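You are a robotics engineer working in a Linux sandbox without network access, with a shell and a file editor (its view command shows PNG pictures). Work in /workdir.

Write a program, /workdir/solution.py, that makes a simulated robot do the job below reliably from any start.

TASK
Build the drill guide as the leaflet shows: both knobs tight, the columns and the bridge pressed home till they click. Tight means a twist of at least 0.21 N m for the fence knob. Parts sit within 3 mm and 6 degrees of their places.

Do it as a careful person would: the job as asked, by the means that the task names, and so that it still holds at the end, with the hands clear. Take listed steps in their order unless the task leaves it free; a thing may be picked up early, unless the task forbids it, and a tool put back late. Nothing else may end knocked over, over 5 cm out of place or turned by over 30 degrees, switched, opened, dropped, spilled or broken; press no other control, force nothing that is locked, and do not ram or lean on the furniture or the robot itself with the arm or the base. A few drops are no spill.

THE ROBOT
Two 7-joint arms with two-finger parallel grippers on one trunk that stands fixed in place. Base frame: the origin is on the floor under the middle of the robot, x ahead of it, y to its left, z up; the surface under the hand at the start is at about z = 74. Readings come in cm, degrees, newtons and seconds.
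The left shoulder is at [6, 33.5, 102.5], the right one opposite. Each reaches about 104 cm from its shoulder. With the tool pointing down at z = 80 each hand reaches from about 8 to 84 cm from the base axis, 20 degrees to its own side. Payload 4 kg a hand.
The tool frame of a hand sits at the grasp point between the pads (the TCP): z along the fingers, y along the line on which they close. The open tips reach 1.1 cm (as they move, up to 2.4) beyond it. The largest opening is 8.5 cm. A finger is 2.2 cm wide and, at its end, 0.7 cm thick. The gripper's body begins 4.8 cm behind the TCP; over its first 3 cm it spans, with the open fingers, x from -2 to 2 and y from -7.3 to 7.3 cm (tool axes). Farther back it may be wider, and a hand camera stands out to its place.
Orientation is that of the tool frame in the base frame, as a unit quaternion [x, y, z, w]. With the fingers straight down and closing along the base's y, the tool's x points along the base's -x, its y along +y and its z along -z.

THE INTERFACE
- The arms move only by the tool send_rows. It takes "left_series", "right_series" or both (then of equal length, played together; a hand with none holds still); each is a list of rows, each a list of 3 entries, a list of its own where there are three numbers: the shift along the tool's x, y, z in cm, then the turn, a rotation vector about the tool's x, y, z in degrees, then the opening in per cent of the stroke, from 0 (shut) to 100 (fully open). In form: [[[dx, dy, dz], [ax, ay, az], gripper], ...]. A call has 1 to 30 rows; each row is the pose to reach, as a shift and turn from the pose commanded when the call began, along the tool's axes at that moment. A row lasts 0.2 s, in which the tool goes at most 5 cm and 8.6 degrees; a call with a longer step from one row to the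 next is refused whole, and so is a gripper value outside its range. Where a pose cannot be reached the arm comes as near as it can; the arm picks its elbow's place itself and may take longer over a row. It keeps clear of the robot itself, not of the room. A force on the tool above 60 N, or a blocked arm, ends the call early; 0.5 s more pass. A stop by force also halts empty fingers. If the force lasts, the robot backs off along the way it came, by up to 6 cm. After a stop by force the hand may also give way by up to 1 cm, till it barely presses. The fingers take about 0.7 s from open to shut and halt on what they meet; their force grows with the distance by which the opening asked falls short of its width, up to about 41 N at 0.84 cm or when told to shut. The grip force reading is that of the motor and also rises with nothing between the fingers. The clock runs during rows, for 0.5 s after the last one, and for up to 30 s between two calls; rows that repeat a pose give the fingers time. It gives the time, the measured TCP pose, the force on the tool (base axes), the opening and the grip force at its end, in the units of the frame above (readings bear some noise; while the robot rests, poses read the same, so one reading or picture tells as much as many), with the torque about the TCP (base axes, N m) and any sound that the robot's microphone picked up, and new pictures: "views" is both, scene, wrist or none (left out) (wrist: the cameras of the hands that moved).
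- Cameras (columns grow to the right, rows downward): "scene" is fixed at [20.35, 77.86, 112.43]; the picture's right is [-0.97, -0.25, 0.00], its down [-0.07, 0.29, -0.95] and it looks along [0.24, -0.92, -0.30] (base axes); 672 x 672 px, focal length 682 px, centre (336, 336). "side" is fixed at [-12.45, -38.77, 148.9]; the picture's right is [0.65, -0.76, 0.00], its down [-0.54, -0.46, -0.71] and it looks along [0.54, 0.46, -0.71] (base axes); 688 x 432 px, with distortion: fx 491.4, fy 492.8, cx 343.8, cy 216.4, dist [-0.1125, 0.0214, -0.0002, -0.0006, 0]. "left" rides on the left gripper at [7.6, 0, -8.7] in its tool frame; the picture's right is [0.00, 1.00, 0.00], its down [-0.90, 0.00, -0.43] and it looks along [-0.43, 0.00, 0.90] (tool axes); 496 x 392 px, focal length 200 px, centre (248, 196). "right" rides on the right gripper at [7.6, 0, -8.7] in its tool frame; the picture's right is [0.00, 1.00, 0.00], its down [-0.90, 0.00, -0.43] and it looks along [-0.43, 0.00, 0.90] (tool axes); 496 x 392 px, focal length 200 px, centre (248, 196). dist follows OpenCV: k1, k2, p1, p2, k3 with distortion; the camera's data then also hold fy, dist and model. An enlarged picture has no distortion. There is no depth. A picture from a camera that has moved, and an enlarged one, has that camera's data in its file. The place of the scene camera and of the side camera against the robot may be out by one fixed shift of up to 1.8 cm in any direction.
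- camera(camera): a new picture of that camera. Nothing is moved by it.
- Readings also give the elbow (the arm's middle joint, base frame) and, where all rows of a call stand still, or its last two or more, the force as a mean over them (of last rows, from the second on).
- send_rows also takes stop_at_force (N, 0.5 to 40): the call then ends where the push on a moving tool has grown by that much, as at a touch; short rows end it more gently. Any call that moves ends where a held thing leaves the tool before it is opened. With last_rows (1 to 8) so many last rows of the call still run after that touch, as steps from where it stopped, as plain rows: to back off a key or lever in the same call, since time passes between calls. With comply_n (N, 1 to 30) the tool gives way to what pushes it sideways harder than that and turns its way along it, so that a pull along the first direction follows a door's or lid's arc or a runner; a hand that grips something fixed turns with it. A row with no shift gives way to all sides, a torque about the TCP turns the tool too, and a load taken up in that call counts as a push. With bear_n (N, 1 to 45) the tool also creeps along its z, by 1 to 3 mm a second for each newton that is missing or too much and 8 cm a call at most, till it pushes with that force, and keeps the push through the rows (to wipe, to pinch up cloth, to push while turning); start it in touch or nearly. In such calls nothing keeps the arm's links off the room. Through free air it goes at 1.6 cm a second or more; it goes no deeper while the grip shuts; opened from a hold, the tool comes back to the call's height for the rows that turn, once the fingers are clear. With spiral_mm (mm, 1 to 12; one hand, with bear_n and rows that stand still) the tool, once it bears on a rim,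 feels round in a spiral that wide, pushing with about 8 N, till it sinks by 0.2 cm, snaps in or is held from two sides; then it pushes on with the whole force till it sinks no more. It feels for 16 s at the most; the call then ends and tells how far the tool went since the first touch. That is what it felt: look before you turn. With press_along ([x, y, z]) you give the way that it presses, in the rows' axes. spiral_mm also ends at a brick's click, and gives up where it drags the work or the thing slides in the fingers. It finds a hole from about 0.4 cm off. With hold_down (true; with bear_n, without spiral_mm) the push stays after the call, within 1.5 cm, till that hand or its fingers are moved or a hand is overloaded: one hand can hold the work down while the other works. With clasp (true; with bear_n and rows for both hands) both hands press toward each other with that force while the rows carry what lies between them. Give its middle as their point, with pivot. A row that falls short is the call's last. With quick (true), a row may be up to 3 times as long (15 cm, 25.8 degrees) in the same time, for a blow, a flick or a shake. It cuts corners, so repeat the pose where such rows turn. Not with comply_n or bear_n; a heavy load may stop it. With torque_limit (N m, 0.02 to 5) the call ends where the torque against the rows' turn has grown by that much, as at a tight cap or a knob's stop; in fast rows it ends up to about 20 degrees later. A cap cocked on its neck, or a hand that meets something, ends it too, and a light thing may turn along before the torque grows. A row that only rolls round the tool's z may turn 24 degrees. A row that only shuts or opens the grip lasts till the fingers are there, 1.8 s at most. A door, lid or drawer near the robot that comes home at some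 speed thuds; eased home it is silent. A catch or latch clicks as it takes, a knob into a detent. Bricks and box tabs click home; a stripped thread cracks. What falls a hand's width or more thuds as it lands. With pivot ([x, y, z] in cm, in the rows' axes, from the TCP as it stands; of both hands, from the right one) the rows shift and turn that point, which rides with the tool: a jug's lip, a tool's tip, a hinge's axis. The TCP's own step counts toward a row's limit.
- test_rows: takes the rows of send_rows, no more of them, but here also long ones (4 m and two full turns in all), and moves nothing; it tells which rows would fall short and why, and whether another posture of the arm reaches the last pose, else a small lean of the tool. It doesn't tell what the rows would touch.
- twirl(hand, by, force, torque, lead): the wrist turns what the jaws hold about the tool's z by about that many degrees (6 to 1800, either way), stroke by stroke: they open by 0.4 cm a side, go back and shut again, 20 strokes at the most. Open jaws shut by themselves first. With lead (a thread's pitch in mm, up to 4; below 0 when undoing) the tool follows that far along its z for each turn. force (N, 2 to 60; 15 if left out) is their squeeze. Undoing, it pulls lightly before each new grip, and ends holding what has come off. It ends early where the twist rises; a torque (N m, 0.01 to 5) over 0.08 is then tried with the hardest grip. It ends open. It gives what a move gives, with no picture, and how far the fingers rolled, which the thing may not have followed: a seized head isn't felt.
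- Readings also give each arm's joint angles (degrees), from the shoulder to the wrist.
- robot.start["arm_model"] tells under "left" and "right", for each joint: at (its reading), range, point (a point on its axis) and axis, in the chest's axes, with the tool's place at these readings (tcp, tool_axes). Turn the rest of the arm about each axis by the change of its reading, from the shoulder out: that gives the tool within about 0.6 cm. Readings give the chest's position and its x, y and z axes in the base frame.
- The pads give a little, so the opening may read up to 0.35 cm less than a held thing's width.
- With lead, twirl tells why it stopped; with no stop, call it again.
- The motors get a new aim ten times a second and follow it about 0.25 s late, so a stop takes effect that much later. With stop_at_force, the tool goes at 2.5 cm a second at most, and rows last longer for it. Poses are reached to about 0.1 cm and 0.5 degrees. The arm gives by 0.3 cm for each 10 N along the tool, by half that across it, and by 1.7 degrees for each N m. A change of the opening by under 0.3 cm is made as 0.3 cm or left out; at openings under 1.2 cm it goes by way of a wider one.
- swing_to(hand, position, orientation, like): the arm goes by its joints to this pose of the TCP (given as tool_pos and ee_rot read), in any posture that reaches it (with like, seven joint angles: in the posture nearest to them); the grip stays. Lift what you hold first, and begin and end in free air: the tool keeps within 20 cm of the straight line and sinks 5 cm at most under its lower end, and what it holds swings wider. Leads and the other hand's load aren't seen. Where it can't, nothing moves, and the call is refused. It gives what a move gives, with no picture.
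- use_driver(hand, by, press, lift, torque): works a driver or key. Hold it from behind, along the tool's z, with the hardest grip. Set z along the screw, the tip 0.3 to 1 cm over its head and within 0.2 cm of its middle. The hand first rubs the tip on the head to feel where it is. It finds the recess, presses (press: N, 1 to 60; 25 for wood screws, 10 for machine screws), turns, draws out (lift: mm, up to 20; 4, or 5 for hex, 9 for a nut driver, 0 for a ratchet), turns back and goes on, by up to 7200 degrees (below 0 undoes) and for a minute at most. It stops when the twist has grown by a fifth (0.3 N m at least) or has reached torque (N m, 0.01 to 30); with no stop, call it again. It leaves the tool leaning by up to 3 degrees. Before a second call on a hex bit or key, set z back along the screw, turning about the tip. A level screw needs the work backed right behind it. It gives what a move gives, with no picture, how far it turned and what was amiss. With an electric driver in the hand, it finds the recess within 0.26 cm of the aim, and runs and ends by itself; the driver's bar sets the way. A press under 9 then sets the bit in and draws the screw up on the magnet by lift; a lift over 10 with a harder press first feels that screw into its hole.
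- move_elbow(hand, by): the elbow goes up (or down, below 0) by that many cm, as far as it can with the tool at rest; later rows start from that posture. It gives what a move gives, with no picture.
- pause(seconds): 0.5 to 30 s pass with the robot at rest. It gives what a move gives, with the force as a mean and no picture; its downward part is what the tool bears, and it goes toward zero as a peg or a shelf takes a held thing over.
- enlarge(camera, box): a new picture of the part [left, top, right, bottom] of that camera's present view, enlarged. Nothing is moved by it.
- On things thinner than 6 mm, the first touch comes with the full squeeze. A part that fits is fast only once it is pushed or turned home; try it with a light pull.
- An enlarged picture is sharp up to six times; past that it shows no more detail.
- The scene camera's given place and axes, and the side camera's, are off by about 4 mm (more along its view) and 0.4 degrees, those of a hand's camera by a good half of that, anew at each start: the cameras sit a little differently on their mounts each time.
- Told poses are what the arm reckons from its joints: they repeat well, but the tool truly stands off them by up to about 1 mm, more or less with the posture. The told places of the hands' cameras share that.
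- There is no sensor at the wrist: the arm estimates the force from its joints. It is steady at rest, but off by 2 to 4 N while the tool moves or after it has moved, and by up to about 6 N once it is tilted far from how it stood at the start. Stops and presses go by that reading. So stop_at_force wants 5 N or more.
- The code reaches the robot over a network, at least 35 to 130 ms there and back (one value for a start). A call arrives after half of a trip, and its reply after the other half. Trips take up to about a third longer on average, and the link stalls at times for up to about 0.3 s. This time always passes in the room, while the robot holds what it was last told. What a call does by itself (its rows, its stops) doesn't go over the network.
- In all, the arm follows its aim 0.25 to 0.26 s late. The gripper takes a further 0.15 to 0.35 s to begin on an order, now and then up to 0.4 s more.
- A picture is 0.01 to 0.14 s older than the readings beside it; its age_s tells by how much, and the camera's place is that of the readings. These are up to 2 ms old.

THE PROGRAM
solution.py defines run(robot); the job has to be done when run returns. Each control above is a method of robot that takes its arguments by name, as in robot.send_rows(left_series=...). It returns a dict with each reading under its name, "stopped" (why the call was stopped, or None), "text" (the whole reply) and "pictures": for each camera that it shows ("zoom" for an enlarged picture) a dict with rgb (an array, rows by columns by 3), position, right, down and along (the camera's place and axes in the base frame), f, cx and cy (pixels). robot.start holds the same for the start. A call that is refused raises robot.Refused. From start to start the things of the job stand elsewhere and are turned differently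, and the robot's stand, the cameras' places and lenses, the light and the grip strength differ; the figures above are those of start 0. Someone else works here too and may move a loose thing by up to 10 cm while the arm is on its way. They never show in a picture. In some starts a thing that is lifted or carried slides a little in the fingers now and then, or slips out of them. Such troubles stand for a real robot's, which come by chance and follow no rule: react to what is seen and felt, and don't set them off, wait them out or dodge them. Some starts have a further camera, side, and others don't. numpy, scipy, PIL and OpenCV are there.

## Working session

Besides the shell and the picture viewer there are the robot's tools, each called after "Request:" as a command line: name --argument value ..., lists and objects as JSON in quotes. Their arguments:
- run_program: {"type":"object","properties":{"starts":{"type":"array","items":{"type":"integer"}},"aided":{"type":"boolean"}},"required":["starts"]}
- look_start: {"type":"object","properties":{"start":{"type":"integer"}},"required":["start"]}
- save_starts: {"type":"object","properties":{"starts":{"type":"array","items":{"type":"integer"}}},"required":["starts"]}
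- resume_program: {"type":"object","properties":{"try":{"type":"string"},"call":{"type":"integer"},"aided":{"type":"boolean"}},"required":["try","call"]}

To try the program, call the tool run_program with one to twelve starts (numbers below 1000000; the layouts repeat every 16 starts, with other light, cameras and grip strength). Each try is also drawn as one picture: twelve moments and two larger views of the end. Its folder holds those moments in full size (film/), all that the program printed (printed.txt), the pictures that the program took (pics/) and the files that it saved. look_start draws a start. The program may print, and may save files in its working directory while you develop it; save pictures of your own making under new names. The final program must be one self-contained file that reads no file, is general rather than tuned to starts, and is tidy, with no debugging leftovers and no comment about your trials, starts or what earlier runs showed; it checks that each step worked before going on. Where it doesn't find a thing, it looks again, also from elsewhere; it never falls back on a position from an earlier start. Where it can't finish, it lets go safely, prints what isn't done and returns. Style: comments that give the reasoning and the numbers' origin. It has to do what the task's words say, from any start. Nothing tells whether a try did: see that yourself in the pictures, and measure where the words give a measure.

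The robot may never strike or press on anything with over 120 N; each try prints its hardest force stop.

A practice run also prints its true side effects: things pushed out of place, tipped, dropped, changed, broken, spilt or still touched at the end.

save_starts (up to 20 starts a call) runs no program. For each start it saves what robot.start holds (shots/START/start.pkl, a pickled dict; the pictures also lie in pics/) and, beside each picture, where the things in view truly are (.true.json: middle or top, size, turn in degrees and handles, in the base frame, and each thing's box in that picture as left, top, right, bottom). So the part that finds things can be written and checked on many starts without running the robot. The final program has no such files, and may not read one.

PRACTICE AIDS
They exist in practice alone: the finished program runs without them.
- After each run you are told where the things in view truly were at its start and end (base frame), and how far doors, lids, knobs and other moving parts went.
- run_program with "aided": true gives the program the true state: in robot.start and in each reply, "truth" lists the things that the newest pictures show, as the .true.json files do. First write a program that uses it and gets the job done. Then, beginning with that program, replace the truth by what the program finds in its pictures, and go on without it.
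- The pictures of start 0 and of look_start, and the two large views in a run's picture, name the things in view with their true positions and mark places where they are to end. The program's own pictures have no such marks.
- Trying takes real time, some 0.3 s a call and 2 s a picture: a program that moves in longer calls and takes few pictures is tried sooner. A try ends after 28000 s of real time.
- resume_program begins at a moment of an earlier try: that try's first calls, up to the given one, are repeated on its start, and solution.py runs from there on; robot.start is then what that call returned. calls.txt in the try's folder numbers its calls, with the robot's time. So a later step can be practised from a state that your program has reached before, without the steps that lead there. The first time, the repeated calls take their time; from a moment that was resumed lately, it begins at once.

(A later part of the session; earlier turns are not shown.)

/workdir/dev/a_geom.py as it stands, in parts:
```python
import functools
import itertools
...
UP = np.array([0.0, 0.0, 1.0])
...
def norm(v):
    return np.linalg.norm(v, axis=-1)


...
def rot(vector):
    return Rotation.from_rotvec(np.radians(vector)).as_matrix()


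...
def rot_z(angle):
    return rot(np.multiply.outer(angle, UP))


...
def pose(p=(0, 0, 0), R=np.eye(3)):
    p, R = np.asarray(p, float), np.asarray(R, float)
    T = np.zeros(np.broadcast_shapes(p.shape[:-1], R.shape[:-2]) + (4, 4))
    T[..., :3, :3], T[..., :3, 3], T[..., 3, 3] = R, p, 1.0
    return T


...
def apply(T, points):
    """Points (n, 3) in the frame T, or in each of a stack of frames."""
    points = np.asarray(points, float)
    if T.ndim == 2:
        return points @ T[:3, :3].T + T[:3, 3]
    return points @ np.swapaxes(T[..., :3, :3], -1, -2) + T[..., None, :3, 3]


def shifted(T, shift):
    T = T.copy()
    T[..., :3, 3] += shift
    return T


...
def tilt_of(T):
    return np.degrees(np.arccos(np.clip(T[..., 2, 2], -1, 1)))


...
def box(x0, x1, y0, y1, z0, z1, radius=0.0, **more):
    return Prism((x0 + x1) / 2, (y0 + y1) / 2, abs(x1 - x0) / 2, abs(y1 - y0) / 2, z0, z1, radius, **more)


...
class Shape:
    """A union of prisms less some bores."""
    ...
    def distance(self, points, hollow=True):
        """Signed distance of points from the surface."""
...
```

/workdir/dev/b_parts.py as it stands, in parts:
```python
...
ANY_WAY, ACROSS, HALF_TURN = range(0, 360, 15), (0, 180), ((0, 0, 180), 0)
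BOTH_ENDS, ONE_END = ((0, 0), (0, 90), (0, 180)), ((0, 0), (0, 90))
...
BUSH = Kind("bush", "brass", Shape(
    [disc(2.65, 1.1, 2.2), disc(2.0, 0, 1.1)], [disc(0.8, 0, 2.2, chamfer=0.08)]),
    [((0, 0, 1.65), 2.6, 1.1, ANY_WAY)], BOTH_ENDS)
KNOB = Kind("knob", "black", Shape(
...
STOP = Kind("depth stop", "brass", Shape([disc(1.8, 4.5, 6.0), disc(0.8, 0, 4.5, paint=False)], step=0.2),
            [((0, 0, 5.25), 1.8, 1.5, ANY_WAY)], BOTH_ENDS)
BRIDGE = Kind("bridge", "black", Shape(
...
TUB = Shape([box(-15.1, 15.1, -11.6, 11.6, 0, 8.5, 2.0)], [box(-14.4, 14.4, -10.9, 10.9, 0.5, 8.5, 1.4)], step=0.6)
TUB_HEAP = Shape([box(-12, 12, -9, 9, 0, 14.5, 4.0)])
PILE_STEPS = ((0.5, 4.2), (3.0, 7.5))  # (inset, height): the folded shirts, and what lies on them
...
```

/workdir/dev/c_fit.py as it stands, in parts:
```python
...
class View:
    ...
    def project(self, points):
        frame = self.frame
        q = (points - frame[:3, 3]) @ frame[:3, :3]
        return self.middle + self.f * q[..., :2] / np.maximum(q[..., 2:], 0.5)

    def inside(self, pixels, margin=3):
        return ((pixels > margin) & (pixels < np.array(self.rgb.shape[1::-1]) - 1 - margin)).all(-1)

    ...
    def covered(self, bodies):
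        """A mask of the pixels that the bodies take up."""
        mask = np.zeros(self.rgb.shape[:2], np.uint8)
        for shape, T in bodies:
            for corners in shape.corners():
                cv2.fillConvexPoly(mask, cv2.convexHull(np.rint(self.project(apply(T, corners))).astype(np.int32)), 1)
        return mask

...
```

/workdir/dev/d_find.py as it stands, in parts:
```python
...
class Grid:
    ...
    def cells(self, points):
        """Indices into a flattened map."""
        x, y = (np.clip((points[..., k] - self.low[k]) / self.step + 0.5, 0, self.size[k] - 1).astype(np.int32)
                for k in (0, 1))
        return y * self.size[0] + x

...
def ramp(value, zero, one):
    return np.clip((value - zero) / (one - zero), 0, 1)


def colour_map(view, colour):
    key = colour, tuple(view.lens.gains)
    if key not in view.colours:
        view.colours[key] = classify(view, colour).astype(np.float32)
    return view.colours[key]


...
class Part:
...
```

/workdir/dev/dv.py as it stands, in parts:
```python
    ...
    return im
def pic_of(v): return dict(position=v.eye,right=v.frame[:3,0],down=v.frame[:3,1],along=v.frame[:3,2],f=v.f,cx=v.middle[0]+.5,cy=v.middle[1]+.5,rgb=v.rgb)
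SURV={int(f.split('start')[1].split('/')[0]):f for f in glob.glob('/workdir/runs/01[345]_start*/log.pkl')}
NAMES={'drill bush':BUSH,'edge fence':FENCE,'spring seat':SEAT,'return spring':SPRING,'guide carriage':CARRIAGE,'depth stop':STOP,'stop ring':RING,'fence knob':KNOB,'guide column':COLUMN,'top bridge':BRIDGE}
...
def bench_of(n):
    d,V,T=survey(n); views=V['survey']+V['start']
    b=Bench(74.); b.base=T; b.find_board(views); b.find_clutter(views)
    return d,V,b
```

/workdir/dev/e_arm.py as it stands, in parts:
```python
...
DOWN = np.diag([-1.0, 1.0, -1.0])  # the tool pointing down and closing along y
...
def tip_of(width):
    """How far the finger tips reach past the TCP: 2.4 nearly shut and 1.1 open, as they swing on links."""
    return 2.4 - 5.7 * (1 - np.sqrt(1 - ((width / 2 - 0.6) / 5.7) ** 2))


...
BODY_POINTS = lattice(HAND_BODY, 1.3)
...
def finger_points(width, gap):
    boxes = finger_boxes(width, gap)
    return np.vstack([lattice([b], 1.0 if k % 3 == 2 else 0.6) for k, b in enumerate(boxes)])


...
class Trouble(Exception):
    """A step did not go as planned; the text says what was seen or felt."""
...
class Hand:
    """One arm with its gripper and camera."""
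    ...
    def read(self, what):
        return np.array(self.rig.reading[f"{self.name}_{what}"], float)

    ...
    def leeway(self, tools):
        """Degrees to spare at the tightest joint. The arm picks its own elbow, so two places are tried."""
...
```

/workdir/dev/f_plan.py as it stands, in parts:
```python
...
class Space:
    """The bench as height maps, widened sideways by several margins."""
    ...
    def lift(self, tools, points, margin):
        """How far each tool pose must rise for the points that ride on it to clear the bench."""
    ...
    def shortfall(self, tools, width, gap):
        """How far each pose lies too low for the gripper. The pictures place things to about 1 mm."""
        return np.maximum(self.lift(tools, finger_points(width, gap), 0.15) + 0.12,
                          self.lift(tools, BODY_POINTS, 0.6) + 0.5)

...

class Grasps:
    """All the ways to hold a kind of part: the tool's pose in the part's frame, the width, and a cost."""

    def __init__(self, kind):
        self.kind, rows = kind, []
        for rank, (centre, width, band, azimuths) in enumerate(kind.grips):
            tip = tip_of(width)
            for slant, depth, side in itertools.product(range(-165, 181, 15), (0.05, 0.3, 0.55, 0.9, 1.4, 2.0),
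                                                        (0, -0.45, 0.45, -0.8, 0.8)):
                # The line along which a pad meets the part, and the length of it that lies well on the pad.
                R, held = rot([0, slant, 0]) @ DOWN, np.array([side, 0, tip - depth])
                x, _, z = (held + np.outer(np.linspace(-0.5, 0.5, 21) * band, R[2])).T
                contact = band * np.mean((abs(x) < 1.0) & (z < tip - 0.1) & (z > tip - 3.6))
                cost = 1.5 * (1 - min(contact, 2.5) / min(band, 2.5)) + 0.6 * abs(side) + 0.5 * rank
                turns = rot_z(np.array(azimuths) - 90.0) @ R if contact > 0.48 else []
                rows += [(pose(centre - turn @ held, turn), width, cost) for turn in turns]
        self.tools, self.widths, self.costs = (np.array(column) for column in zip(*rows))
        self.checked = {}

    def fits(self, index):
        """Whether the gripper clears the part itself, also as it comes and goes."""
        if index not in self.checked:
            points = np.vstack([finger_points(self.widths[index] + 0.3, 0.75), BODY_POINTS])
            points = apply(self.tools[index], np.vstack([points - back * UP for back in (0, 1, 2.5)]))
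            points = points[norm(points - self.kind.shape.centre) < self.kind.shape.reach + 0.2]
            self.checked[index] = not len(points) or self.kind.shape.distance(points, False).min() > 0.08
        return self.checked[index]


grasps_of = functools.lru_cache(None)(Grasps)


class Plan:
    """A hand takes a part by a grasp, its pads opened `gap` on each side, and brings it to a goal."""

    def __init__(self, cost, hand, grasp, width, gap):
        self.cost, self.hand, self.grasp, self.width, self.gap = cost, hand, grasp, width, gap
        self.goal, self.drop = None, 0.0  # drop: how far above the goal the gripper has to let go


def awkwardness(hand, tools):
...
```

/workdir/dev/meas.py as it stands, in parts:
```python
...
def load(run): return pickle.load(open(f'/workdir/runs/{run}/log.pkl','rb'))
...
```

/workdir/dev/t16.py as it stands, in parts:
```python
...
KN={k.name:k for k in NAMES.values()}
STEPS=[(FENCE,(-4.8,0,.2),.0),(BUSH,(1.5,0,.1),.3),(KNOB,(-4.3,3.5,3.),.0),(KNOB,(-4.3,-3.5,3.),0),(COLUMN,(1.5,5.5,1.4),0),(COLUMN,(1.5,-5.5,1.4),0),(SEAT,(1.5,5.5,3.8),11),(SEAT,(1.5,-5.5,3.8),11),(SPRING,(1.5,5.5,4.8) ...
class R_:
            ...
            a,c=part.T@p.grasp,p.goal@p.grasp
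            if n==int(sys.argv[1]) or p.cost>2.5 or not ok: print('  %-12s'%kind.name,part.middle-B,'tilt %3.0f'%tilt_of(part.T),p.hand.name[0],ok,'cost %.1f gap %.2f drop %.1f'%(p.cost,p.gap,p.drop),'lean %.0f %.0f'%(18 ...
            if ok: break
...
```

View /tmp/a.png

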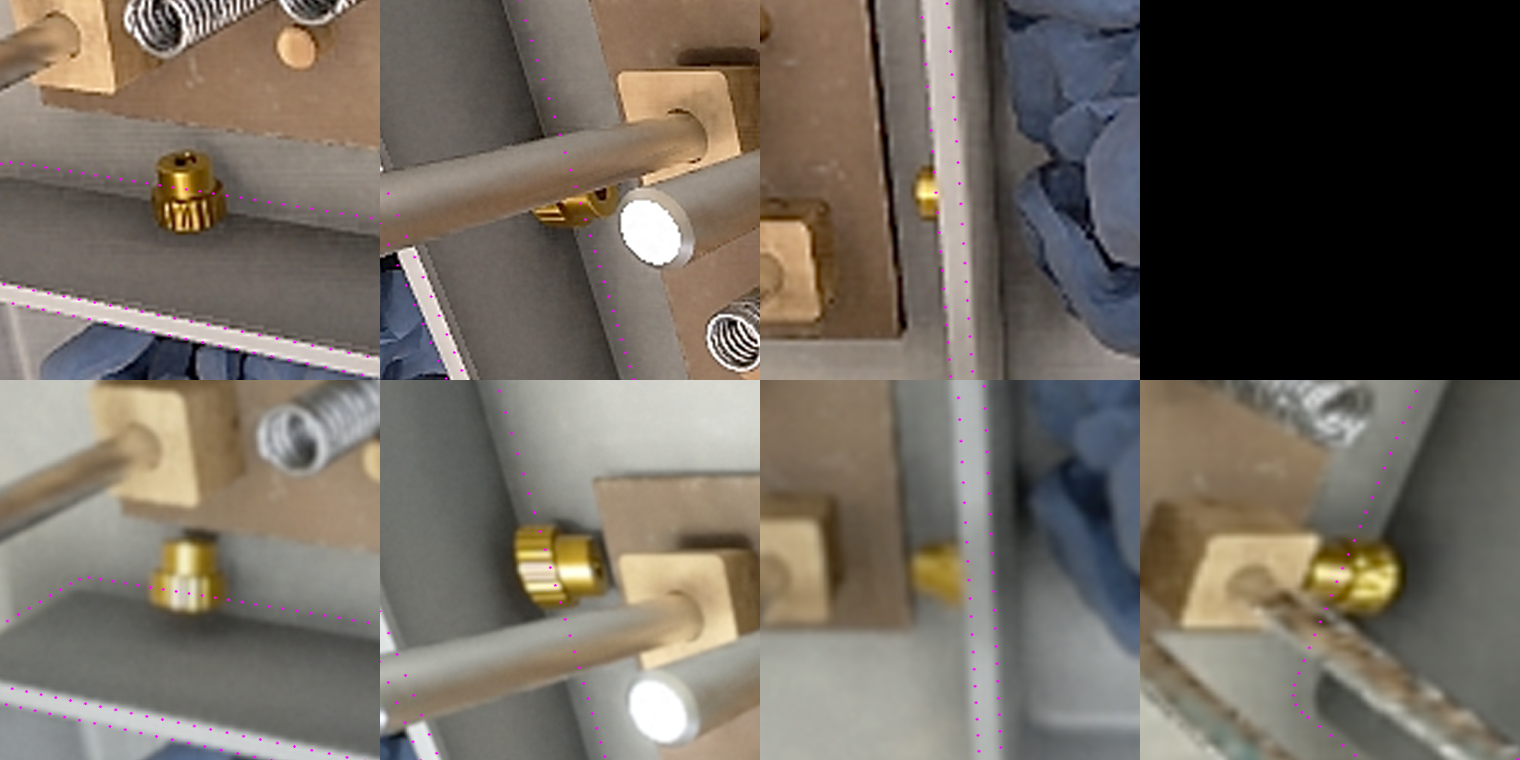

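```bash
cd /workdir/dev; export OMP_NUM_THREADS=1; python - <<'E'
s=open('f_plan.py').read()
i=s.index('class Grasps:')
s=s[:i]+'''class Grasps:
    """All the ways to hold a kind of part: the tool's pose in the part's frame, the width, and a cost."""

    def __init__(self, kind):
        self.kind, rows = kind, []
        depths, sides = (0.05, 0.22, 0.38, 0.6, 0.9, 1.4, 2.0), (0, -0.45, 0.45, -0.8, 0.8, -1.1, 1.1)
        ways = itertools.product(enumerate(kind.grips), np.arange(-172.5, 181, 7.5), depths, sides)
        for style, ((rank, (centre, width, band, azimuths)), slant, depth, side) in enumerate(ways):
            # The line along which a pad meets the part, and the length of it that lies well on the pad.
            R, tip = rot([0, slant, 0]) @ DOWN, tip_of(width)
            held = np.array([side, 0, tip - depth])
            x, _, z = (held + np.outer(np.linspace(-0.5, 0.5, 21) * band, R[2])).T
            contact = band * np.mean((abs(x) < 1.05) & (z < tip - 0.1) & (z > tip - 3.6))
            if contact > 0.44:
                cost = 1.5 * (1 - min(contact, 2.5) / min(band, 2.5)) + 0.8 * abs(side) + 0.5 * rank
                turns = rot_z(np.array(azimuths) - 90.0) @ R
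                rows += [(tool, width, cost, style) for tool in pose(centre - turns @ held, turns)]
        self.tools, self.widths, self.costs, self.styles = (np.array(column) for column in zip(*rows))
        self.checked = {}

    def fits(self, index):
        """Whether the gripper clears the part itself, also as it comes and goes."""
        if index not in self.checked:
            points = np.vstack([finger_points(self.widths[index] + 0.3, 0.75), BODY_POINTS])
            points = apply(self.tools[index], np.vstack([points - back * UP for back in (0, 1, 2.5)]))
            points = points[norm(points - self.kind.shape.centre) < self.kind.shape.reach + 0.2]
            self.checked[index] = not len(points) or self.kind.shape.distance(points, False).min() > 0.08
        return self.checked[index]


grasps_of = functools.lru_cache(None)(Grasps)

# A hand takes a part by a grasp, its pads opened `gap` on each side, and lets it go `drop` above a goal.
Plan = collections.namedtuple("Plan", "cost hand grasp width gap goal drop", defaults=(None, 0.0))
RELEASE_GAP = 0.4


def awkwardness(hand, tools):
    """A cost for leaning and for joints near their ends, at a pose and above it; endless out of reach."""
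    lean = 180 - tilt_of(tools)
    spare = np.minimum(hand.leeway(tools), hand.leeway(shifted(tools, 12 * UP)))
    across = ramp(-hand.side * tools[..., 1, 3], 10, 30)
    return np.where((spare > 0) & (lean < 63), lean / 60 + (lean / 45) ** 2 + ramp(spare, 20, 0) + 2 * across, np.inf)


def ways_to_take(space, kind, T, hands):
    """Yields the grasps by which a hand can take the part where it lies, roughly best first.

    hands: (hand, extra cost). Clearance is slow to check, so it is checked in batches as they are wanted.
    """
    grasps = grasps_of(kind)
    tools = T @ grasps.tools
    index = np.flatnonzero((tilt_of(tools) > 117) & (abs(tools[:, 2, 1]) < 0.45))  # downward, the pads near level
    costs = np.array([grasps.costs[index] + awkwardness(hand, tools[index]) + extra for hand, extra in hands])
    order = np.argsort(costs, axis=None)[:np.isfinite(costs).sum()]
    given = set()
    for first in range(0, len(order), 240):
        which, place = np.unravel_index(order[first:first + 240], costs.shape)
        left, plans = np.ones(len(place), bool), []
        for (gap, extra), width in itertools.product(((0.8, 0.0), (0.35, 0.7)), np.unique(grasps.widths)):
            fit = np.flatnonzero(left & (grasps.widths[index[place]] == width))
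            for back in (0, 3):
                fit = fit[space.shortfall(tools[index[place[fit]]] @ pose(-back * UP), width, gap) <= 0]
            left[fit] = False
            total = costs[which[fit], place[fit]] + extra + space.crowding(tools[index[place[fit]]], width, gap)
            plans += [(cost, h, i, gap) for cost, h, i in zip(total, which[fit], index[place[fit]])]
        for cost, h, i, gap in sorted(plans):
            # Round a round part, grasps that differ only in their way to close serve a goal alike.
            key = h, grasps.styles[i] if kind.round else i
            if key not in given and grasps.fits(i):
                given.add(key)
                yield Plan(cost, hands[h][0], grasps.tools[i], grasps.widths[i], gap)


def way_to_bring(space, takes, goals, may_drop):
    """The best of the takes together with the best of the goals that its grasp allows, or None."""
    best = None
    for plan in takes:
        bound = np.inf if best is None else best.cost
        if plan.cost > bound + 0.5:
            break
        tools = goals @ plan.grasp
        costs = plan.cost + awkwardness(plan.hand, tools)
        index = np.argsort(costs)[:min(48, (costs < bound).sum())]
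        drop = np.zeros(len(index))
        for back in (0, 3):
            drop = np.maximum(drop, space.shortfall(tools[index] @ pose(-back * UP), plan.width, RELEASE_GAP))
            index, drop = index[drop <= may_drop], drop[drop <= may_drop]
        crowding = space.crowding(shifted(tools[index], np.outer(drop, UP)), plan.width, RELEASE_GAP)
        costs = costs[index] + crowding + 0.15 * np.sqrt(drop)
        if len(index) and costs.min() < bound:
            best = plan._replace(cost=costs.min(), goal=goals[index[costs.argmin()]], drop=drop[costs.argmin()])
    return best


def variants(kind, T):
    """The poses that are as good as T: a round part may be spun, a reversible one turned over."""
    poses = T @ pose(R=rot_z(np.arange(0, 360, 15.0))) if kind.round else T[None]
    return np.vstack([poses, poses @ pose(kind.height * UP, rot([180, 0, 0]))]) if kind.reversible else poses


def free_spots(space, radius, count):
    """The most open places on the board."""
    board = space.bench.floor.max()
    free = (abs(space.heights - board) < 0.05).astype(np.uint8)
    room, points, spots = cv2.distanceTransform(free, cv2.DIST_L2, 5) * space.grid.step, space.grid.points(), []
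    while len(spots) < count and room.max() > radius:
        spots.append(points.reshape(-1, 3)[room.argmax()])
        room[norm(points - spots[-1]) < 5] = 0
    return np.reshape(spots, (-1, 3)) + board * UP


def plan_for(bench, part, goal, may_drop, hands):
    """The best plan to bring a part to its goal, and whether it gets there.

    One grasp can turn a part by some 100 degrees at the most, and a cramped place may allow only a poor
    one. Then the plan is to lay it down in the open, in the way that makes the next grasp easy.
    """
    kind, space = part.kind, Space(bench, [part])
    goals, skin = variants(kind, goal), kind.shape.skin()[0]
    takes = ways_to_take(space, kind, part.T, hands)

    def again():
        nonlocal takes
        takes, copy = itertools.tee(takes)
        return copy

    direct = way_to_bring(space, again(), goals, may_drop)
    if direct and direct.cost < 6.5:
        return direct, True
    choices = [(direct.cost + 2, direct, True)] if direct else []
    for rest in kind.rests[:1 if kind is CARRIAGE else None]:
        if tilt_of(rest) > tilt_of(part.T) + 25 or 0 < tilt_of(rest) < 80:
            continue
        lying = pose(-rest @ kind.middle * [1, 1, 0] - (skin @ rest[2]).min() * UP, rest)
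        for spot in free_spots(space, 2.5, 3):
            poses = pose(spot, rot_z(np.arange(0, 360, 15.0))) @ lying
            poses = poses[space.lift(poses, skin[::4], 0.6) < 0.05]
            if kind.round and abs(rest[2, 2]) < 0.5:
                poses = np.reshape([variants(kind, T) for T in poses], (-1, 4, 4))
            plan = way_to_bring(space, again(), poses, 0.15)
            if plan:
                then = way_to_bring(space, ways_to_take(space, kind, plan.goal, hands), goals, may_drop)
                choices.append((plan.cost + (then.cost if then else 20 + tilt_of(rest) / 10), plan, False))
    if not choices:
        raise Trouble(f"the {kind.name} lies where the fingers can't get at it")
    return min(choices, key=lambda c: c[0])[1:]
'''
open('f_plan.py','w').write(s)
s=open('a_geom.py').read()
s=s.replace('import functools','import collections\nimport functools',1)
open('a_geom.py','w').write(s)
s=open('t16.py').read()
s=s.replace("(1.5,0,.1),.3)","(1.5,0,.1),.6)")
s=s.replace("    H=[","""    if n==21:
        p=[p for p in b.loose if p.kind is BUSH][0]; R=rot([-90,0,0]); p.T=pose(B+[6.9,31.4,.1]-R@[0,0,1.1],R)
    H=[""").replace("p.cost>2.5","p.cost>3")
open('t16.py','w').write(s)
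E
ls cache; timeout 560 python t16.py 26 25 21 23
```

```text
cal16.pkl
cal17.pkl
cal18.pkl
cal19.pkl
cal20.pkl
cal21.pkl
cal22.pkl
cal23.pkl
cal24.pkl
cal25.pkl
cal26.pkl
cal27.pkl
cal28.pkl
cal30.pkl
cal31.pkl
parts16.pkl
parts17.pkl
parts18.pkl
parts19.pkl
parts20.pkl
parts21.pkl
parts22.pkl
parts23.pkl
parts24.pkl
parts25.pkl
parts26.pkl
parts27.pkl
parts28.pkl
parts30.pkl
parts31.pkl
START 26
  fence        [-14.78  -0.11   1.79] tilt   1 r True cost 0.6 gap 0.80 drop 0.0 lean 1 0 held [0.   0.   1.89]  0.4s
  bush         [-16.29  23.98   1.23] tilt   0 l True cost 1.7 gap 0.80 drop 0.4 lean 15 15 held [0.   0.   1.76]  0.4s
  knob         [-12.82 -12.12   1.25] tilt   0 l True cost 0.3 gap 0.80 drop 0.0 lean 7 7 held [ 0.   -0.    1.44]  0.5s
  knob         [-19.59  -9.52   1.26] tilt   0 l True cost 0.3 gap 0.80 drop 0.0 lean 7 7 held [0.   0.   1.44]  0.2s
  column       [ 8.93 18.52  8.28] tilt   0 l True cost 0.0 gap 0.80 drop 0.0 lean 0 0 held [0.  0.  1.5]  1.0s
  column       [ 8.86 25.06  8.3 ] tilt   0 l True cost 0.0 gap 0.80 drop 0.0 lean 0 0 held [0.  0.  1.5]  0.4s
  spring seat  [-7.09 14.88  0.54] tilt   0 r True cost 2.8 gap 0.80 drop 7.4 lean 0 0 held [0.   0.   1.97]  0.7s
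  spring seat  [ 8.41 14.37  0.48] tilt   0 l True cost 1.6 gap 0.80 drop 7.4 lean 0 0 held [0.   0.   1.97]  0.2s
  spring       [-2.73 25.46  2.92] tilt   0 l True cost 1.9 gap 0.80 drop 3.4 lean 8 7 held [ 0.   -0.    0.98]  0.8s
  spring       [ 1.69 21.86  2.99] tilt   1 l True cost 1.8 gap 0.80 drop 3.4 lean 7 7 held [0.   0.   0.98]  0.6s
  carriage     [  7.37 -19.76   7.15] tilt   0 r True cost 0.0 gap 0.80 drop 0.0 lean 0 0 held [0.  0.  0.2]  0.6s
  stop ring    [-5.75 19.87  0.68] tilt   0 l True cost 1.8 gap 0.80 drop 0.0 lean 7 7 held [0.   0.   1.98]  0.5s
  depth stop   [-10.12 -26.8    5.26] tilt   1 r True cost 0.8 gap 0.80 drop 0.4 lean 7 8 held [0.   0.   1.49]  0.3s
  bridge       [ -3.22 -20.02   0.77] tilt   0 l True cost 0.6 gap 0.80 drop 0.0 lean 0 0 held [0.   0.   1.79]  0.2s
START 25
  bush         [-16.79  34.07  -0.22] tilt 180 l False cost 6.6 gap 0.80 drop 0.1 lean 38 52 held [0.45 0.   2.31] ('->', array([-14.22, -12.41,   1.29]), 90) 8.7s
  bush         [-13.05 -12.1    1.29] tilt  90 l True cost 5.3 gap 0.80 drop 0.5 lean 45 45 held [ 0.   -0.    2.14]  1.1s
  knob         [14.82  9.57  0.18] tilt  86 l False cost 0.5 gap 0.80 drop 0.0 lean 5 0 held [-0.45  0.    2.12] ('->', array([-6.06, 15.24,  1.36]), 90) 4.6s
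  knob         [-4.95 14.6   1.36] tilt  90 r True cost 3.8 gap 0.80 drop 0.0 lean 38 53 held [0.   0.   1.74]  1.0s
START 21
   the bush lies where the fingers can't get at it
START 23
  fence        [-12.21  10.77   1.62] tilt   0 r True cost 3.1 gap 0.80 drop 0.0 lean 7 7 held [ 1.94 -0.    1.7 ]  0.4s
   the bush lies where the fingers can't get at it
```

```bash
cd /workdir/dev; export OMP_NUM_THREADS=1; cat > t18.py <<'E'
from dv import *
KN={k.name:k for k in NAMES.values()}
class R_:
    def __init__(s,d): s.reading=d
for n in map(int,sys.argv[1:]):
    d,V,b=bench_of(n); B=d['B']
    b.loose=[Part(KN[k],T,s) for k,T,s in pickle.load(open(f'cache/parts{n}.pkl','rb'))]
    p=[p for p in b.loose if p.kind is BUSH][0]
    print(n,p.middle-B,p.T[:3,2],apply(p.T,[0,0,1.1])-B)
    if n==21: R=rot([-90,0,0]); p.T=pose(B+[6.9,31.4,.1]-R@[0,0,1.1],R)
    h=Hand(R_(d['start']),'left'); sp=Space(b,[p]); g=grasps_of(BUSH)
    tools=p.T@g.tools
    i=np.flatnonzero((tilt_of(tools)>117)&(abs(tools[:,2,1])<.45))
    f=sp.lift(tools[i],finger_points(2.6,.35),.15)+.12; bd=sp.lift(tools[i],BODY_POINTS,.6)+.5; aw=awkwardness(h,tools[i])
    print(len(i),(f<=0).sum(),(bd<=0).sum(),np.isfinite(aw).sum(),((f<=0)&(bd<=0)).sum())
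    for k in np.argsort(np.maximum(f,0)+np.maximum(bd,0))[:14]:
        T=tools[i[k]]; fp=apply(T,finger_points(2.6,.35)); w=(sp.maps[.15][sp.grid.cells(fp)]-fp[:,2]).argmax()
        bp=apply(T,BODY_POINTS); w2=(sp.maps[.6][sp.grid.cells(bp)]-bp[:,2]).argmax()
        print('f %.2f b %.2f aw %.1f cost %.1f'%(f[k],bd[k],aw[k],g.costs[i[k]]),'z',T[:3,2],'x',T[:3,0],'tcp',T[:3,3]-B,fp[w]-B,bp[w2]-B,BODY_POINTS[w2])
E
python t18.py 21 23
```

```text
21 [ 7.16 31.79 -0.07] [-0.1  -0.76  0.64] [ 7.17 31.88 -0.14]
4452 0 0 3306 0
f 8.34 b 1.78 aw 0.9 cost 1.1 z [ 0.24  0.38 -0.89] x [ 0.1  -0.92 -0.37] tcp [ 6.4  32.02  1.96] [ 4.7  32.41 -0.96] [-2.23 31.6   5.97] [-1.95  7.3  -5.8 ]
f 8.23 b 2.27 aw inf cost 1.7 z [ 0.24  0.38 -0.89] x [-0.1   0.92  0.37] tcp [ 6.32 32.21  2.27] [ 4.67 32.1  -0.86] [ 2.5  34.39 11.49] [ 5.8 -1.3 -8.3]
f 7.49 b 3.22 aw 0.1 cost 0.0 z [-0.  0. -1.] x [-0.  1.  0.] tcp [ 6.9  31.95  2.24] [ 4.5  31.95 -0.12] [ 5.6  35.15 10.54] [ 3.2 -1.3 -8.3]
f 8.23 b 2.48 aw 0.9 cost 1.7 z [ 0.24  0.38 -0.89] x [ 0.1  -0.92 -0.37] tcp [ 6.32 32.21  2.27] [ 4.67 32.1  -0.86] [ 7.78 24.2  14.58] [  3.   -4.6 -13.7]
f 7.99 b 2.74 aw 1.1 cost 0.5 z [ 0.25  0.26 -0.93] x [ 0.07 -0.97 -0.25] tcp [ 6.34 31.83  2.21] [ 4.61 32.44 -0.61] [ 2.63 35.09 11.01] [-5.6  1.3 -8.3]
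f 8.43 b 2.46 aw inf cost 1.7 z [ 0.24  0.38 -0.89] x [-0.1   0.92  0.37] tcp [ 6.37 32.29  2.07] [ 4.73 32.18 -1.06] [ 2.56 34.48 11.29] [ 5.8 -1.3 -8.3]
f 8.10 b 2.80 aw inf cost 0.1 z [ 0.25  0.26 -0.93] x [-0.07  0.97  0.25] tcp [ 6.37 31.4   2.09] [ 4.64 32.01 -0.73] [ 2.65 34.85 10.95] [ 5.8 -1.3 -8.3]
f 8.34 b 2.57 aw inf cost 1.1 z [ 0.24  0.38 -0.89] x [-0.1   0.92  0.37] tcp [ 6.4  32.02  1.96] [ 4.7  32.41 -0.96] [ 2.59 34.2  11.18] [ 5.8 -1.3 -8.3]
f 8.10 b 2.85 aw 1.1 cost 0.1 z [ 0.25  0.26 -0.93] x [ 0.07 -0.97 -0.25] tcp [ 6.37 31.4   2.09] [ 4.64 32.01 -0.73] [ 2.66 34.66 10.9 ] [-5.6  1.3 -8.3]
f 8.04 b 2.93 aw inf cost 1.2 z [ 0.25  0.26 -0.93] x [-0.07  0.97  0.25] tcp [ 6.31 32.17  2.29] [ 4.62 32.25 -0.66] [ 2.68 34.37 10.83] [ 4.5 -1.3 -8.3]
f 8.07 b 2.91 aw inf cost 0.5 z [ 0.25  0.26 -0.93] x [-0.07  0.97  0.25] tcp [ 6.4  30.96  1.98] [ 4.63 32.1  -0.7 ] [ 2.68 34.42 10.84] [ 5.8 -1.3 -8.3]
f 8.04 b 2.96 aw 1.1 cost 1.2 z [ 0.25  0.26 -0.93] x [ 0.07 -0.97 -0.25] tcp [ 6.31 32.17  2.29] [ 4.62 32.25 -0.66] [ 2.69 34.24 10.79] [-4.37  1.3  -8.3 ]
f 7.99 b 3.01 aw inf cost 0.5 z [ 0.25  0.26 -0.93] x [-0.07  0.97  0.25] tcp [ 6.34 31.83  2.21] [ 4.61 32.44 -0.61] [ 2.7  34.03 10.74] [ 4.5 -1.3 -8.3]
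f 7.65 b 3.38 aw 0.1 cost 0.0 z [-0.  0. -1.] x [-0.  1.  0.] tcp [ 6.9  31.95  2.08] [ 4.5  31.95 -0.28] [ 5.6  35.15 10.38] [ 3.2 -1.3 -8.3]
23 [10.27 31.13  0.17] [-0.04  0.88  0.48] [10.27 31.03  0.12]
5524 26 0 4087 0
f -0.60 b 7.15 aw 0.3 cost 1.7 z [ 0.07  0.11 -0.99] x [-0.01  0.99  0.11] tcp [10.14 30.21  2.22] [ 7.84 29.24  0.67] [ 8.34 24.99  9.91] [-4.37 -1.3  -8.3 ]
f -0.38 b 7.37 aw 0.3 cost 1.7 z [ 0.07  0.11 -0.99] x [-0.01  0.99  0.11] tcp [10.15 30.24  2.01] [ 7.85 29.27  0.45] [ 8.36 25.01  9.69] [-4.37 -1.3  -8.3 ]
f -0.60 b 7.71 aw 0.1 cost 1.7 z [ 0.07  0.11 -0.99] x [ 0.01 -0.99 -0.11] tcp [10.14 30.21  2.22] [ 7.84 29.24  0.67] [ 8.41 19.68  9.35] [ 9.7  1.3 -8.3]
f -0.22 b 7.79 aw 0.3 cost 1.7 z [ 0.07  0.11 -0.99] x [-0.01  0.99  0.11] tcp [10.17 30.27  1.71] [ 7.94 29.41 -0.91] [ 8.39 23.82  9.27] [-5.6 -1.3 -8.3]
f -0.69 b 7.85 aw 0.8 cost 1.2 z [ 0.06  0.23 -0.97] x [-0.02  0.97  0.23] tcp [10.13 30.24  2.26] [ 7.91 29.71 -0.44] [ 8.4  24.04  9.21] [-4.37 -1.3  -8.3 ]
f -0.38 b 7.93 aw 0.1 cost 1.7 z [ 0.07  0.11 -0.99] x [ 0.01 -0.99 -0.11] tcp [10.15 30.24  2.01] [ 7.85 29.27  0.45] [ 8.42 19.71  9.13] [ 9.7  1.3 -8.3]
f 4.40 b 3.53 aw 0.2 cost 1.7 z [-0.16 -0.04 -0.99] x [ 0.13 -0.99  0.02] tcp [10.71 30.51  2.35] [15.33 33.11  2.96] [12.56 36.55 10.22] [-5.6 -1.3 -8.3]
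f 4.40 b 3.60 aw 0.2 cost 1.7 z [-0.16 -0.04 -0.99] x [-0.13  0.99 -0.02] tcp [10.71 30.51  2.35] [15.33 33.11  2.96] [12.01 40.62 10.14] [ 9.7  1.3 -8.3]
f -0.54 b 8.01 aw 0.8 cost 1.1 z [ 0.06  0.23 -0.97] x [-0.02  0.97  0.23] tcp [10.14 30.27  2.11] [ 7.92 29.75 -0.59] [ 8.41 24.08  9.05] [-4.37 -1.3  -8.3 ]
f -0.30 b 8.08 aw 0.8 cost 1.7 z [ 0.06  0.23 -0.97] x [-0.02  0.97  0.23] tcp [10.15 29.98  2.04] [ 7.86 29.2   0.37] [ 8.41 23.78  8.98] [-4.37 -1.3  -8.3 ]
f -0.32 b 8.22 aw 0.8 cost 1.1 z [ 0.06  0.23 -0.97] x [-0.02  0.97  0.23] tcp [10.16 30.33  1.9 ] [ 7.93 29.8  -0.81] [ 8.42 24.13  8.84] [-4.37 -1.3  -8.3 ]
f -0.22 b 8.23 aw 0.1 cost 1.7 z [ 0.07  0.11 -0.99] x [ 0.01 -0.99 -0.11] tcp [10.17 30.27  1.71] [ 7.94 29.41 -0.91] [ 8.44 19.74  8.84] [ 9.7  1.3 -8.3]
f -0.09 b 8.29 aw 0.8 cost 1.7 z [ 0.06  0.23 -0.97] x [-0.02  0.97  0.23] tcp [10.16 30.03  1.82] [ 7.87 29.26  0.16] [ 8.43 23.84  8.77] [-4.37 -1.3  -8.3 ]
f 4.62 b 3.74 aw 0.2 cost 1.7 z [-0.16 -0.04 -0.99] x [ 0.13 -0.99  0.02] tcp [10.68 30.5   2.13] [15.29 33.1   2.75] [12.52 36.55 10.  ] [-5.6 -1.3 -8.3]
```

```bash
cd /workdir; python - <<'E'
import json,glob
for n in range(1,16):
    seen={}
    for f in glob.glob(f'shots/{n}/pics/*.true.json'):
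        for t in json.load(open(f))['things']: seen[t['name']]=t
    print(n,[(k[:14],t['centre'],t['size'],t['foot_top_z']) for k,t in seen.items() if 'centre' in t and t['centre'][1]>26 and t['size'][0]>5])
E
python - <<'E'
import cv2,numpy as np
ims=[cv2.imread(f'/workdir/shots/{n}/pics/000_scene.png')[200:672] for n in (5,7)]
cv2.imwrite('/tmp/a.png',np.hstack(ims))
E
ls shots/5/pics
```

```text
1 []
000_left.json
000_left.png
000_left.true.json
000_right.json
000_right.png
000_right.true.json
000_scene.json
000_scene.png
000_scene.true.json
000_side.json
000_side.png
000_side.true.jsonTraceback (most recent call last):
  File "<stdin>", line 6, in <module>
KeyError: 'size'
```

View /tmp/a.png

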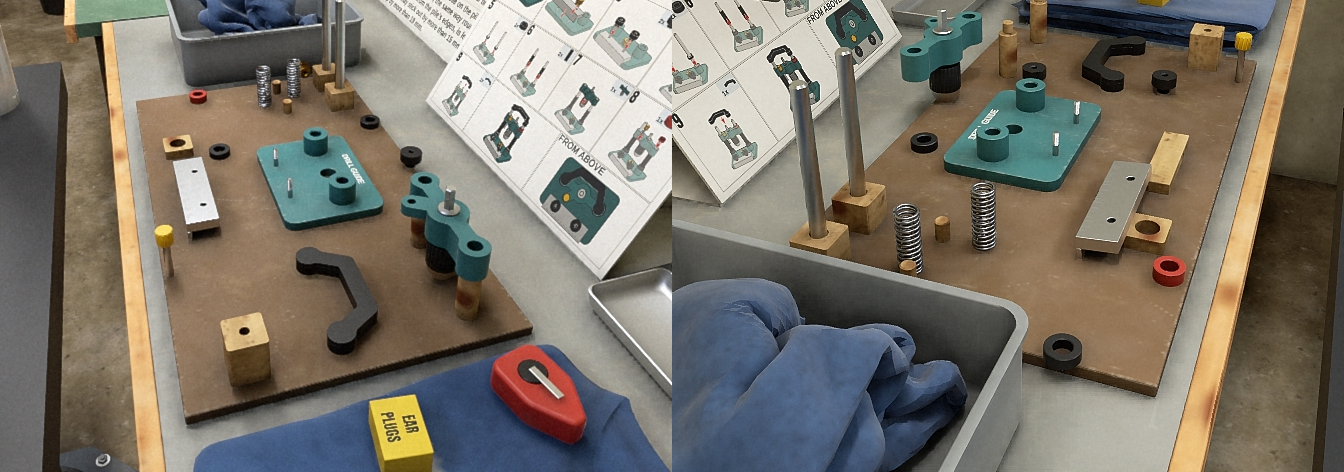

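```bash
cd /workdir; python - <<'E'
import json,glob
for n in range(1,16):
    seen={}
    for f in glob.glob(f'shots/{n}/pics/*.true.json'):
        for t in json.load(open(f))['things']: seen[t['name']]=t
    print(n,[{k:v for k,v in t.items() if k not in('box',)} for k,t in seen.items() if 'shirt' in k or 'tub' in k or 'basket' in k or 'bin' in k][:2] if n in(5,7,2) else [(t.get('centre'),t.get('foot_top_z')) for k,t in seen.items() if 'shirt' in k])
E
```

```text
1 []
2 [{'name': 'blue work t-shirt', 'centre': [44.9, 40.7, 79.0], 'corners': [[34.6, 31.2, 75.9], [54.4, 32.6, 74.9], [56.7, 45.3, 75.3], [36.2, 49.3, 81.1]], 'top_z': 88.5, 'own_corners': [[40.6, 30.8, 74.6], [42.4, 34.0, 74.5], [48.9, 31.0, 77.4], [47.4, 31.0, 74.8]], 'lies_open': 0.12, 'neck': [47.0, 46.6, 82.2]}, {'name': 'grey laundry tub', 'centre': [45.5, 41.0, 78.2], 'size': [23.0, 30.0, 8.5], 'yaw': -90.0, 'tilt': 0, 'foot_top_z': [74.0, 82.5]}]
3 [([49.9, 40.6, 79.0], None)]
4 []
5 [{'name': 'blue work t-shirt', 'centre': [49.9, 40.7, 79.0], 'corners': [[39.6, 31.2, 75.9], [59.4, 32.7, 74.9], [61.7, 45.4, 75.3], [41.2, 49.3, 81.1]], 'top_z': 88.4, 'own_corners': [[45.6, 30.8, 74.6], [47.4, 34.0, 74.5], [53.9, 31.0, 77.5], [52.4, 31.1, 74.8]], 'lies_open': 0.12, 'neck': [52.0, 46.7, 82.2]}]
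6 []
7 [{'name': 'blue work t-shirt', 'centre': [49.9, 35.7, 79.0], 'corners': [[39.7, 26.2, 75.9], [59.4, 27.7, 74.9], [61.7, 40.4, 75.3], [41.2, 44.4, 81.1]], 'top_z': 88.4, 'own_corners': [[45.6, 25.8, 74.6], [47.5, 29.0, 74.5], [53.9, 26.0, 77.5], [52.4, 26.1, 74.8]], 'lies_open': 0.12, 'neck': [52.0, 41.6, 82.2]}, {'name': 'grey laundry tub', 'centre': [50.5, 36.1, 78.2], 'size': [23.0, 30.0, 8.5], 'yaw': -90.0, 'tilt': 0, 'foot_top_z': [74.0, 82.5]}]
8 [([54.9, 40.7, 79.0], None)]
9 [([54.9, 40.7, 79.0], None)]
10 [([44.9, 50.6, 79.0], None)]
11 []
12 []
13 []
14 []
15 []
```

```bash
cd /workdir/dev; export OMP_NUM_THREADS=1; cat > t19.py <<'E'
from dv import *
# carve the heap: a cell is empty if any view shows it against a non-blue pixel
xs,ys,zs=np.arange(-15,15.1,1.),np.arange(-11.5,11.6,1.),np.arange(8,16.1,.25)
P=np.array([[[ (x,y,z) for z in zs] for x in xs] for y in ys]); full=np.ones(P.shape[:3],bool)
for n in range(1,16):
    for f in glob.glob(f'/workdir/shots/{n}/pics/*.true.json'):
        th=json.load(open(f))['things']; sh=[t for t in th if 'shirt' in t['name'] and 'top_z' in t and t['top_z']>86]
        if not sh or 'side' in f: continue
        c=json.load(open(f.replace('.true','')));  im=cv2.imread(f.replace('.true.json','.png'))[...,::-1].astype(float)
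        if 'left' in f or 'right' in f: continue
        O=np.array(sh[0]['centre'])+[.6,.3,0]; O[2]=74
        d=P+O-np.array(c['position']); z=d@np.array(c['along']); u=c['cx']+c['f']*(d@np.array(c['right']))/z; v=c['cy']+c['f']*(d@np.array(c['down']))/z
        blue=cv2.dilate((im[...,2]>1.15*im[...,0]+2).astype(np.uint8),np.ones((5,5)))
        ins=(u>0)&(v>0)&(u<im.shape[1]-1)&(v<im.shape[0]-1)
        full[ins]&=blue[v[ins].astype(int),u[ins].astype(int)]>0; print(n,np.round(np.array(c['position'])-O))
for n in (21,23,25,26,17):
    d,V,b=bench_of(n); O=[x for x in b.fixed if x[0] is TUB][0][1][:3,3]
    for w in V['survey']:
        px=w.project(P+O); ins=w.inside(px)
        blue=cv2.dilate((colour_map(w,'blue')>.3).astype(np.uint8)|w.covered([(COLUMN.shape,b.board@pose(a)) for a in COLUMN_RACK]),np.ones((5,5)))
        full[ins]&=blue[px[ins][:,1].astype(int),px[ins][:,0].astype(int)]>0
H=(full*zs).max(-1)
print('     ',' '.join('%3d'%x for x in xs))
for y,r in zip(ys,H): print('%5.1f'%y,' '.join('%3d'%round(h) for h in r))
E
python t19.py
```

```text
2 [ -14. -118.   51.]
3 [ -23. -126.   43.]
5 [ -23. -111.   50.]
7 [-28.  28.  46.]
8 [-43.  30.  50.]
9 [ -55. -111.   35.]
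10 [-42.  34.  45.]
      -15 -14 -13 -12 -11 -10  -9  -8  -7  -6  -5  -4  -3  -2  -1   0   1   2   3   4   5   6   7   8   9  10  11  12  13  14  15
-11.5   0   0   0   0   0   0   0   0   0   0   0   0   0   0   0   0   0   0   0   0   0   0   0   0   0   0   0   0   0   0   0
-10.5   0   0   0   0   0   0   0   0   0   0   0   0   0   0   0   0   0   0   0   0   0   0   0   0   0   0   0   0   0   0   0
 -9.5   0   0   0   0   0   0   0   0   0   0   0   0   0   0   0   0   0   0   0   0   0   0   0   0   0   0   0   0   0   0   0
 -8.5   0   0   0   0   0   0   0   0   0   0   0   0   0   0   0   0   0   0   0   0   0   0   0   0   0   0   0   0   0   0   0
 -7.5   0   0   0   0   0   0   0   0   0   0   0   0   0   0   0   0   0   0   0   0   0   0   0   0   0   0   0   0   0   0   0
 -6.5   0   0   0   0   0   0   0   0   0   0   0   0   0   0   0   0   0   0   8   9   8   0   0   0   0   0   0   0   0   0   0
 -5.5   0   0   0   0   0   0   9   9   9   8   8   0   0   0   0   0   9  10  10  10   0   0   0   0   0   0   0   0   0   0   0
 -4.5   0   0   0   0   0   0  10  10  10   9   9   8   8   8   9  11  11  11  10  11   0   0   0   0   0   0   0   0   0   0   0
 -3.5   0   0   0   0   0   8  11  11  10  10  10   9  10  11  12  12  12  12  12  11   0   0   0   0   0   0   0   0   0   0   0
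 -2.5   0   0   0   0   0  10  12  12  11  11  10  11  12  13  13  13  13  13  12  12  10   0   0   0   0   0   0   0   0   0   0
 -1.5   0   0   0   0   0  10  12  12  12  12  12  14  14  14  14  14  13  12  12  12  10   0   0   0   0   0   0   0   0   0   0
 -0.5   0   0   0   0   0  11  12  12  13  13  14  14  14  14  14  14  13  12  12  12  10   0   0   0   0   0   0   0   0   0   0
  0.5   0   0   0   0   0  11  11  12  13  14  14  14  14  14  14  13  13  12  12  11  10   0   0   0   0   0   0   0   0   0   0
  1.5   0   0   0   0   0  10  11  12  13  13  13  13  13  14  14  13  12  12  12  11  10   9   0   0   0   0   0   0   0   0   0
  2.5   0   0   0   0   0  10  11  12  13  13  13  13  13  13  13  13  12  12  12  11  10   9   0   0   0   0   0   0   0   0   0
  3.5   0   0   0   0   0  10  12  12  13  13  13  13  13  13  13  12  12  12  11  11  10   9   0   0   0   0   0   0   0   0   0
  4.5   0   0   0   0   0  10  11  12  13  13  12  12  12  12  12  12  12  11  11  10  10   9   0   0   0   0   0   0   0   0   0
  5.5   0   0   0   0   0  10  10  12  12  12  12  12  12  12  12  12  12  11  10  10  10   9   0   0   0   0   0   0   0   0   0
  6.5   0   0   0   0   0  10  10  11  12  12  12  12  12  12  12  12  11  11  10  10   9   9   0   0   0   0   0   0   0   0   0
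  7.5   0   0   0   0   0   0  10  11  12  12  12  12  12  12  12  11  11  11  10  10   9   9   0   0   0   0   0   0   0   0   0
  8.5   0   0   0   0   0   0  10  10  11  12  11  11  11  11  11  11  11  10  10   9   9   8   0   0   0   0   0   0   0   0   0
  9.5   0   0   0   0   0   0   0  10  11  11  11  11  11  11  11  11  10  10  10   9   8   8   0   0   0   0   0   0   0   0   0
 10.5   0   0   0   0   0   0   0   9  10  11  11  10  10  10  11  11  10  10   9   9   8   8   0   0   0   0   0   0   0   0   0
 11.5   0   0   0   0   0   0   0   8  10  10  10  10  10  10  10  10  10  10   9   8   8   0   0   0   0   0   0   0   0   0   0
```

```bash
cd /workdir/dev; export OMP_NUM_THREADS=1; python - <<'E'
s=open('b_parts.py').read()
s=s.replace("TUB_HEAP = Shape([box(-12, 12, -9, 9, 0, 14.5, 4.0)])","TUB_HEAP = Shape([box(-12, 12, -7, 7, 0, 11, 3.0), box(-11, 11, -5, 5, 0, 14.5, 3.0)])")
s=s.replace("[((0, 0, 1.65), 2.6, 1.1, ANY_WAY)], BOTH_ENDS)","[((0, 0, 1.65), 2.6, 1.1, ANY_WAY)], BOTH_ENDS + ((0, 73.5),))")
s=s.replace("[((0, 0, 5.25), 1.8, 1.5, ANY_WAY)], BOTH_ENDS)","[((0, 0, 5.25), 1.8, 1.5, ANY_WAY)], ((0, 0), (0, 84), (0, 180)))")
open('b_parts.py','w').write(s)
s=open('f_plan.py').read()
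s=s.replace("ramp(spare, 20, 0)","ramp(spare, 10, 0)").replace("0 < tilt_of(rest) < 80","0 < tilt_of(rest) < 70")
open('f_plan.py','w').write(s)
for f in('t18.py',):
    s=open(f).read()
    s=s.replace("    h=Hand","    if n==23: R=rot([-73.5,0,0]); p.T=pose(B+[10.2,30.75,.0]-R@[0,0,1.1],R)\n    h=Hand").replace('[:14]','[:7]')
    open(f,'w').write(s)
s=open('t16.py').read()
s=s.replace("    H=[","""    if n==23:
        p=[p for p in b.loose if p.kind is BUSH][0]; R=rot([-73.5,0,0]); p.T=pose(B+[10.2,30.75,.0]-R@[0,0,1.1],R)
    H=[""")
open('t16.py','w').write(s)
E
python t18.py 21 23
```

```text
21 [ 7.16 31.79 -0.07] [-0.1  -0.76  0.64] [ 7.17 31.88 -0.14]
4452 0 1 3306 0
f 8.80 b -0.51 aw inf cost 1.1 z [ 0.25  0.26 -0.93] x [-0.07  0.97  0.25] tcp [ 6.59 30.8   1.26] [ 4.82 31.94 -1.42] [ 2.7  36.77 10.77] [ 8.4 -1.3 -8.3]
f 7.99 b 1.56 aw 0.7 cost 0.5 z [ 0.25  0.26 -0.93] x [ 0.07 -0.97 -0.25] tcp [ 6.34 31.83  2.21] [ 4.61 32.44 -0.61] [ 1.33 32.47  6.19] [-1.95  3.8  -4.8 ]
f 7.99 b 1.71 aw inf cost 0.5 z [ 0.25  0.26 -0.93] x [-0.07  0.97  0.25] tcp [ 6.34 31.83  2.21] [ 4.61 32.44 -0.61] [ 2.36 39.05 12.04] [ 9.7 -1.3 -8.3]
f 8.23 b 1.47 aw inf cost 1.7 z [ 0.24  0.38 -0.89] x [-0.1   0.92  0.37] tcp [ 6.32 32.21  2.27] [ 4.67 32.1  -0.86] [-2.31 31.79  6.28] [ 1.95 -7.3  -5.8 ]
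f 8.10 b 1.68 aw 0.7 cost 0.1 z [ 0.25  0.26 -0.93] x [ 0.07 -0.97 -0.25] tcp [ 6.37 31.4   2.09] [ 4.64 32.01 -0.73] [ 1.36 32.04  6.08] [-1.95  3.8  -4.8 ]
f 7.64 b 2.20 aw inf cost 1.7 z [ 0.26 -0.13 -0.96] x [-0.03 -0.99  0.13] tcp [ 6.31 31.14  2.29] [ 3.89 32.01 -0.26] [ 2.49 38.1  11.55] [ -5.6    1.3  -10.77]
f 8.04 b 1.80 aw 0.7 cost 1.2 z [ 0.25  0.26 -0.93] x [ 0.07 -0.97 -0.25] tcp [ 6.31 32.17  2.29] [ 4.62 32.25 -0.66] [ 1.4  31.56  5.95] [-0.65  3.8  -4.8 ]
23 [10.27 31.13  0.17] [-0.04  0.88  0.48] [10.27 31.03  0.12]
4332 20 0 3261 0
f 0.79 b 5.29 aw 0.4 cost 1.7 z [-0.26  0.15 -0.96] x [-0.03  0.99  0.16] tcp [10.69 29.93  1.66] [12.04 29.25 -0.72] [10.36 25.05 11.78] [ -3.18  -3.18 -10.3 ]
f 0.79 b 5.29 aw 0.4 cost 1.7 z [-0.26  0.15 -0.96] x [ 0.03 -0.99 -0.16] tcp [10.69 29.93  1.66] [12.04 29.25 -0.72] [10.36 25.05 11.78] [  3.18   3.18 -10.3 ]
f 0.80 b 5.38 aw 0.4 cost 1.7 z [-0.26  0.15 -0.96] x [-0.03  0.99  0.16] tcp [10.79 29.88  2.02] [11.47 29.24 -0.73] [ 8.5  26.25 11.68] [-1.95 -4.87 -9.18]
f 0.80 b 5.38 aw 0.4 cost 1.7 z [-0.26  0.15 -0.96] x [ 0.03 -0.99 -0.16] tcp [10.79 29.88  2.02] [11.47 29.24 -0.73] [ 8.5  26.25 11.68] [ 1.95  4.87 -9.18]
f 0.96 b 5.53 aw 0.4 cost 1.7 z [-0.26  0.15 -0.96] x [ 0.03 -0.99 -0.16] tcp [10.74 29.9   1.87] [11.43 29.26 -0.88] [ 8.46 26.27 11.53] [ 1.95  4.87 -9.18]
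f 0.96 b 5.53 aw 0.4 cost 1.7 z [-0.26  0.15 -0.96] x [-0.03  0.99  0.16] tcp [10.74 29.9   1.87] [11.43 29.26 -0.88] [ 8.46 26.27 11.53] [-1.95 -4.87 -9.18]
f 0.94 b 5.57 aw 0.4 cost 1.7 z [-0.26  0.15 -0.96] x [ 0.03 -0.99 -0.16] tcp [10.61 29.98  1.37] [11.44 29.26 -0.87] [10.29 25.09 11.49] [  3.18   3.18 -10.3 ]
```

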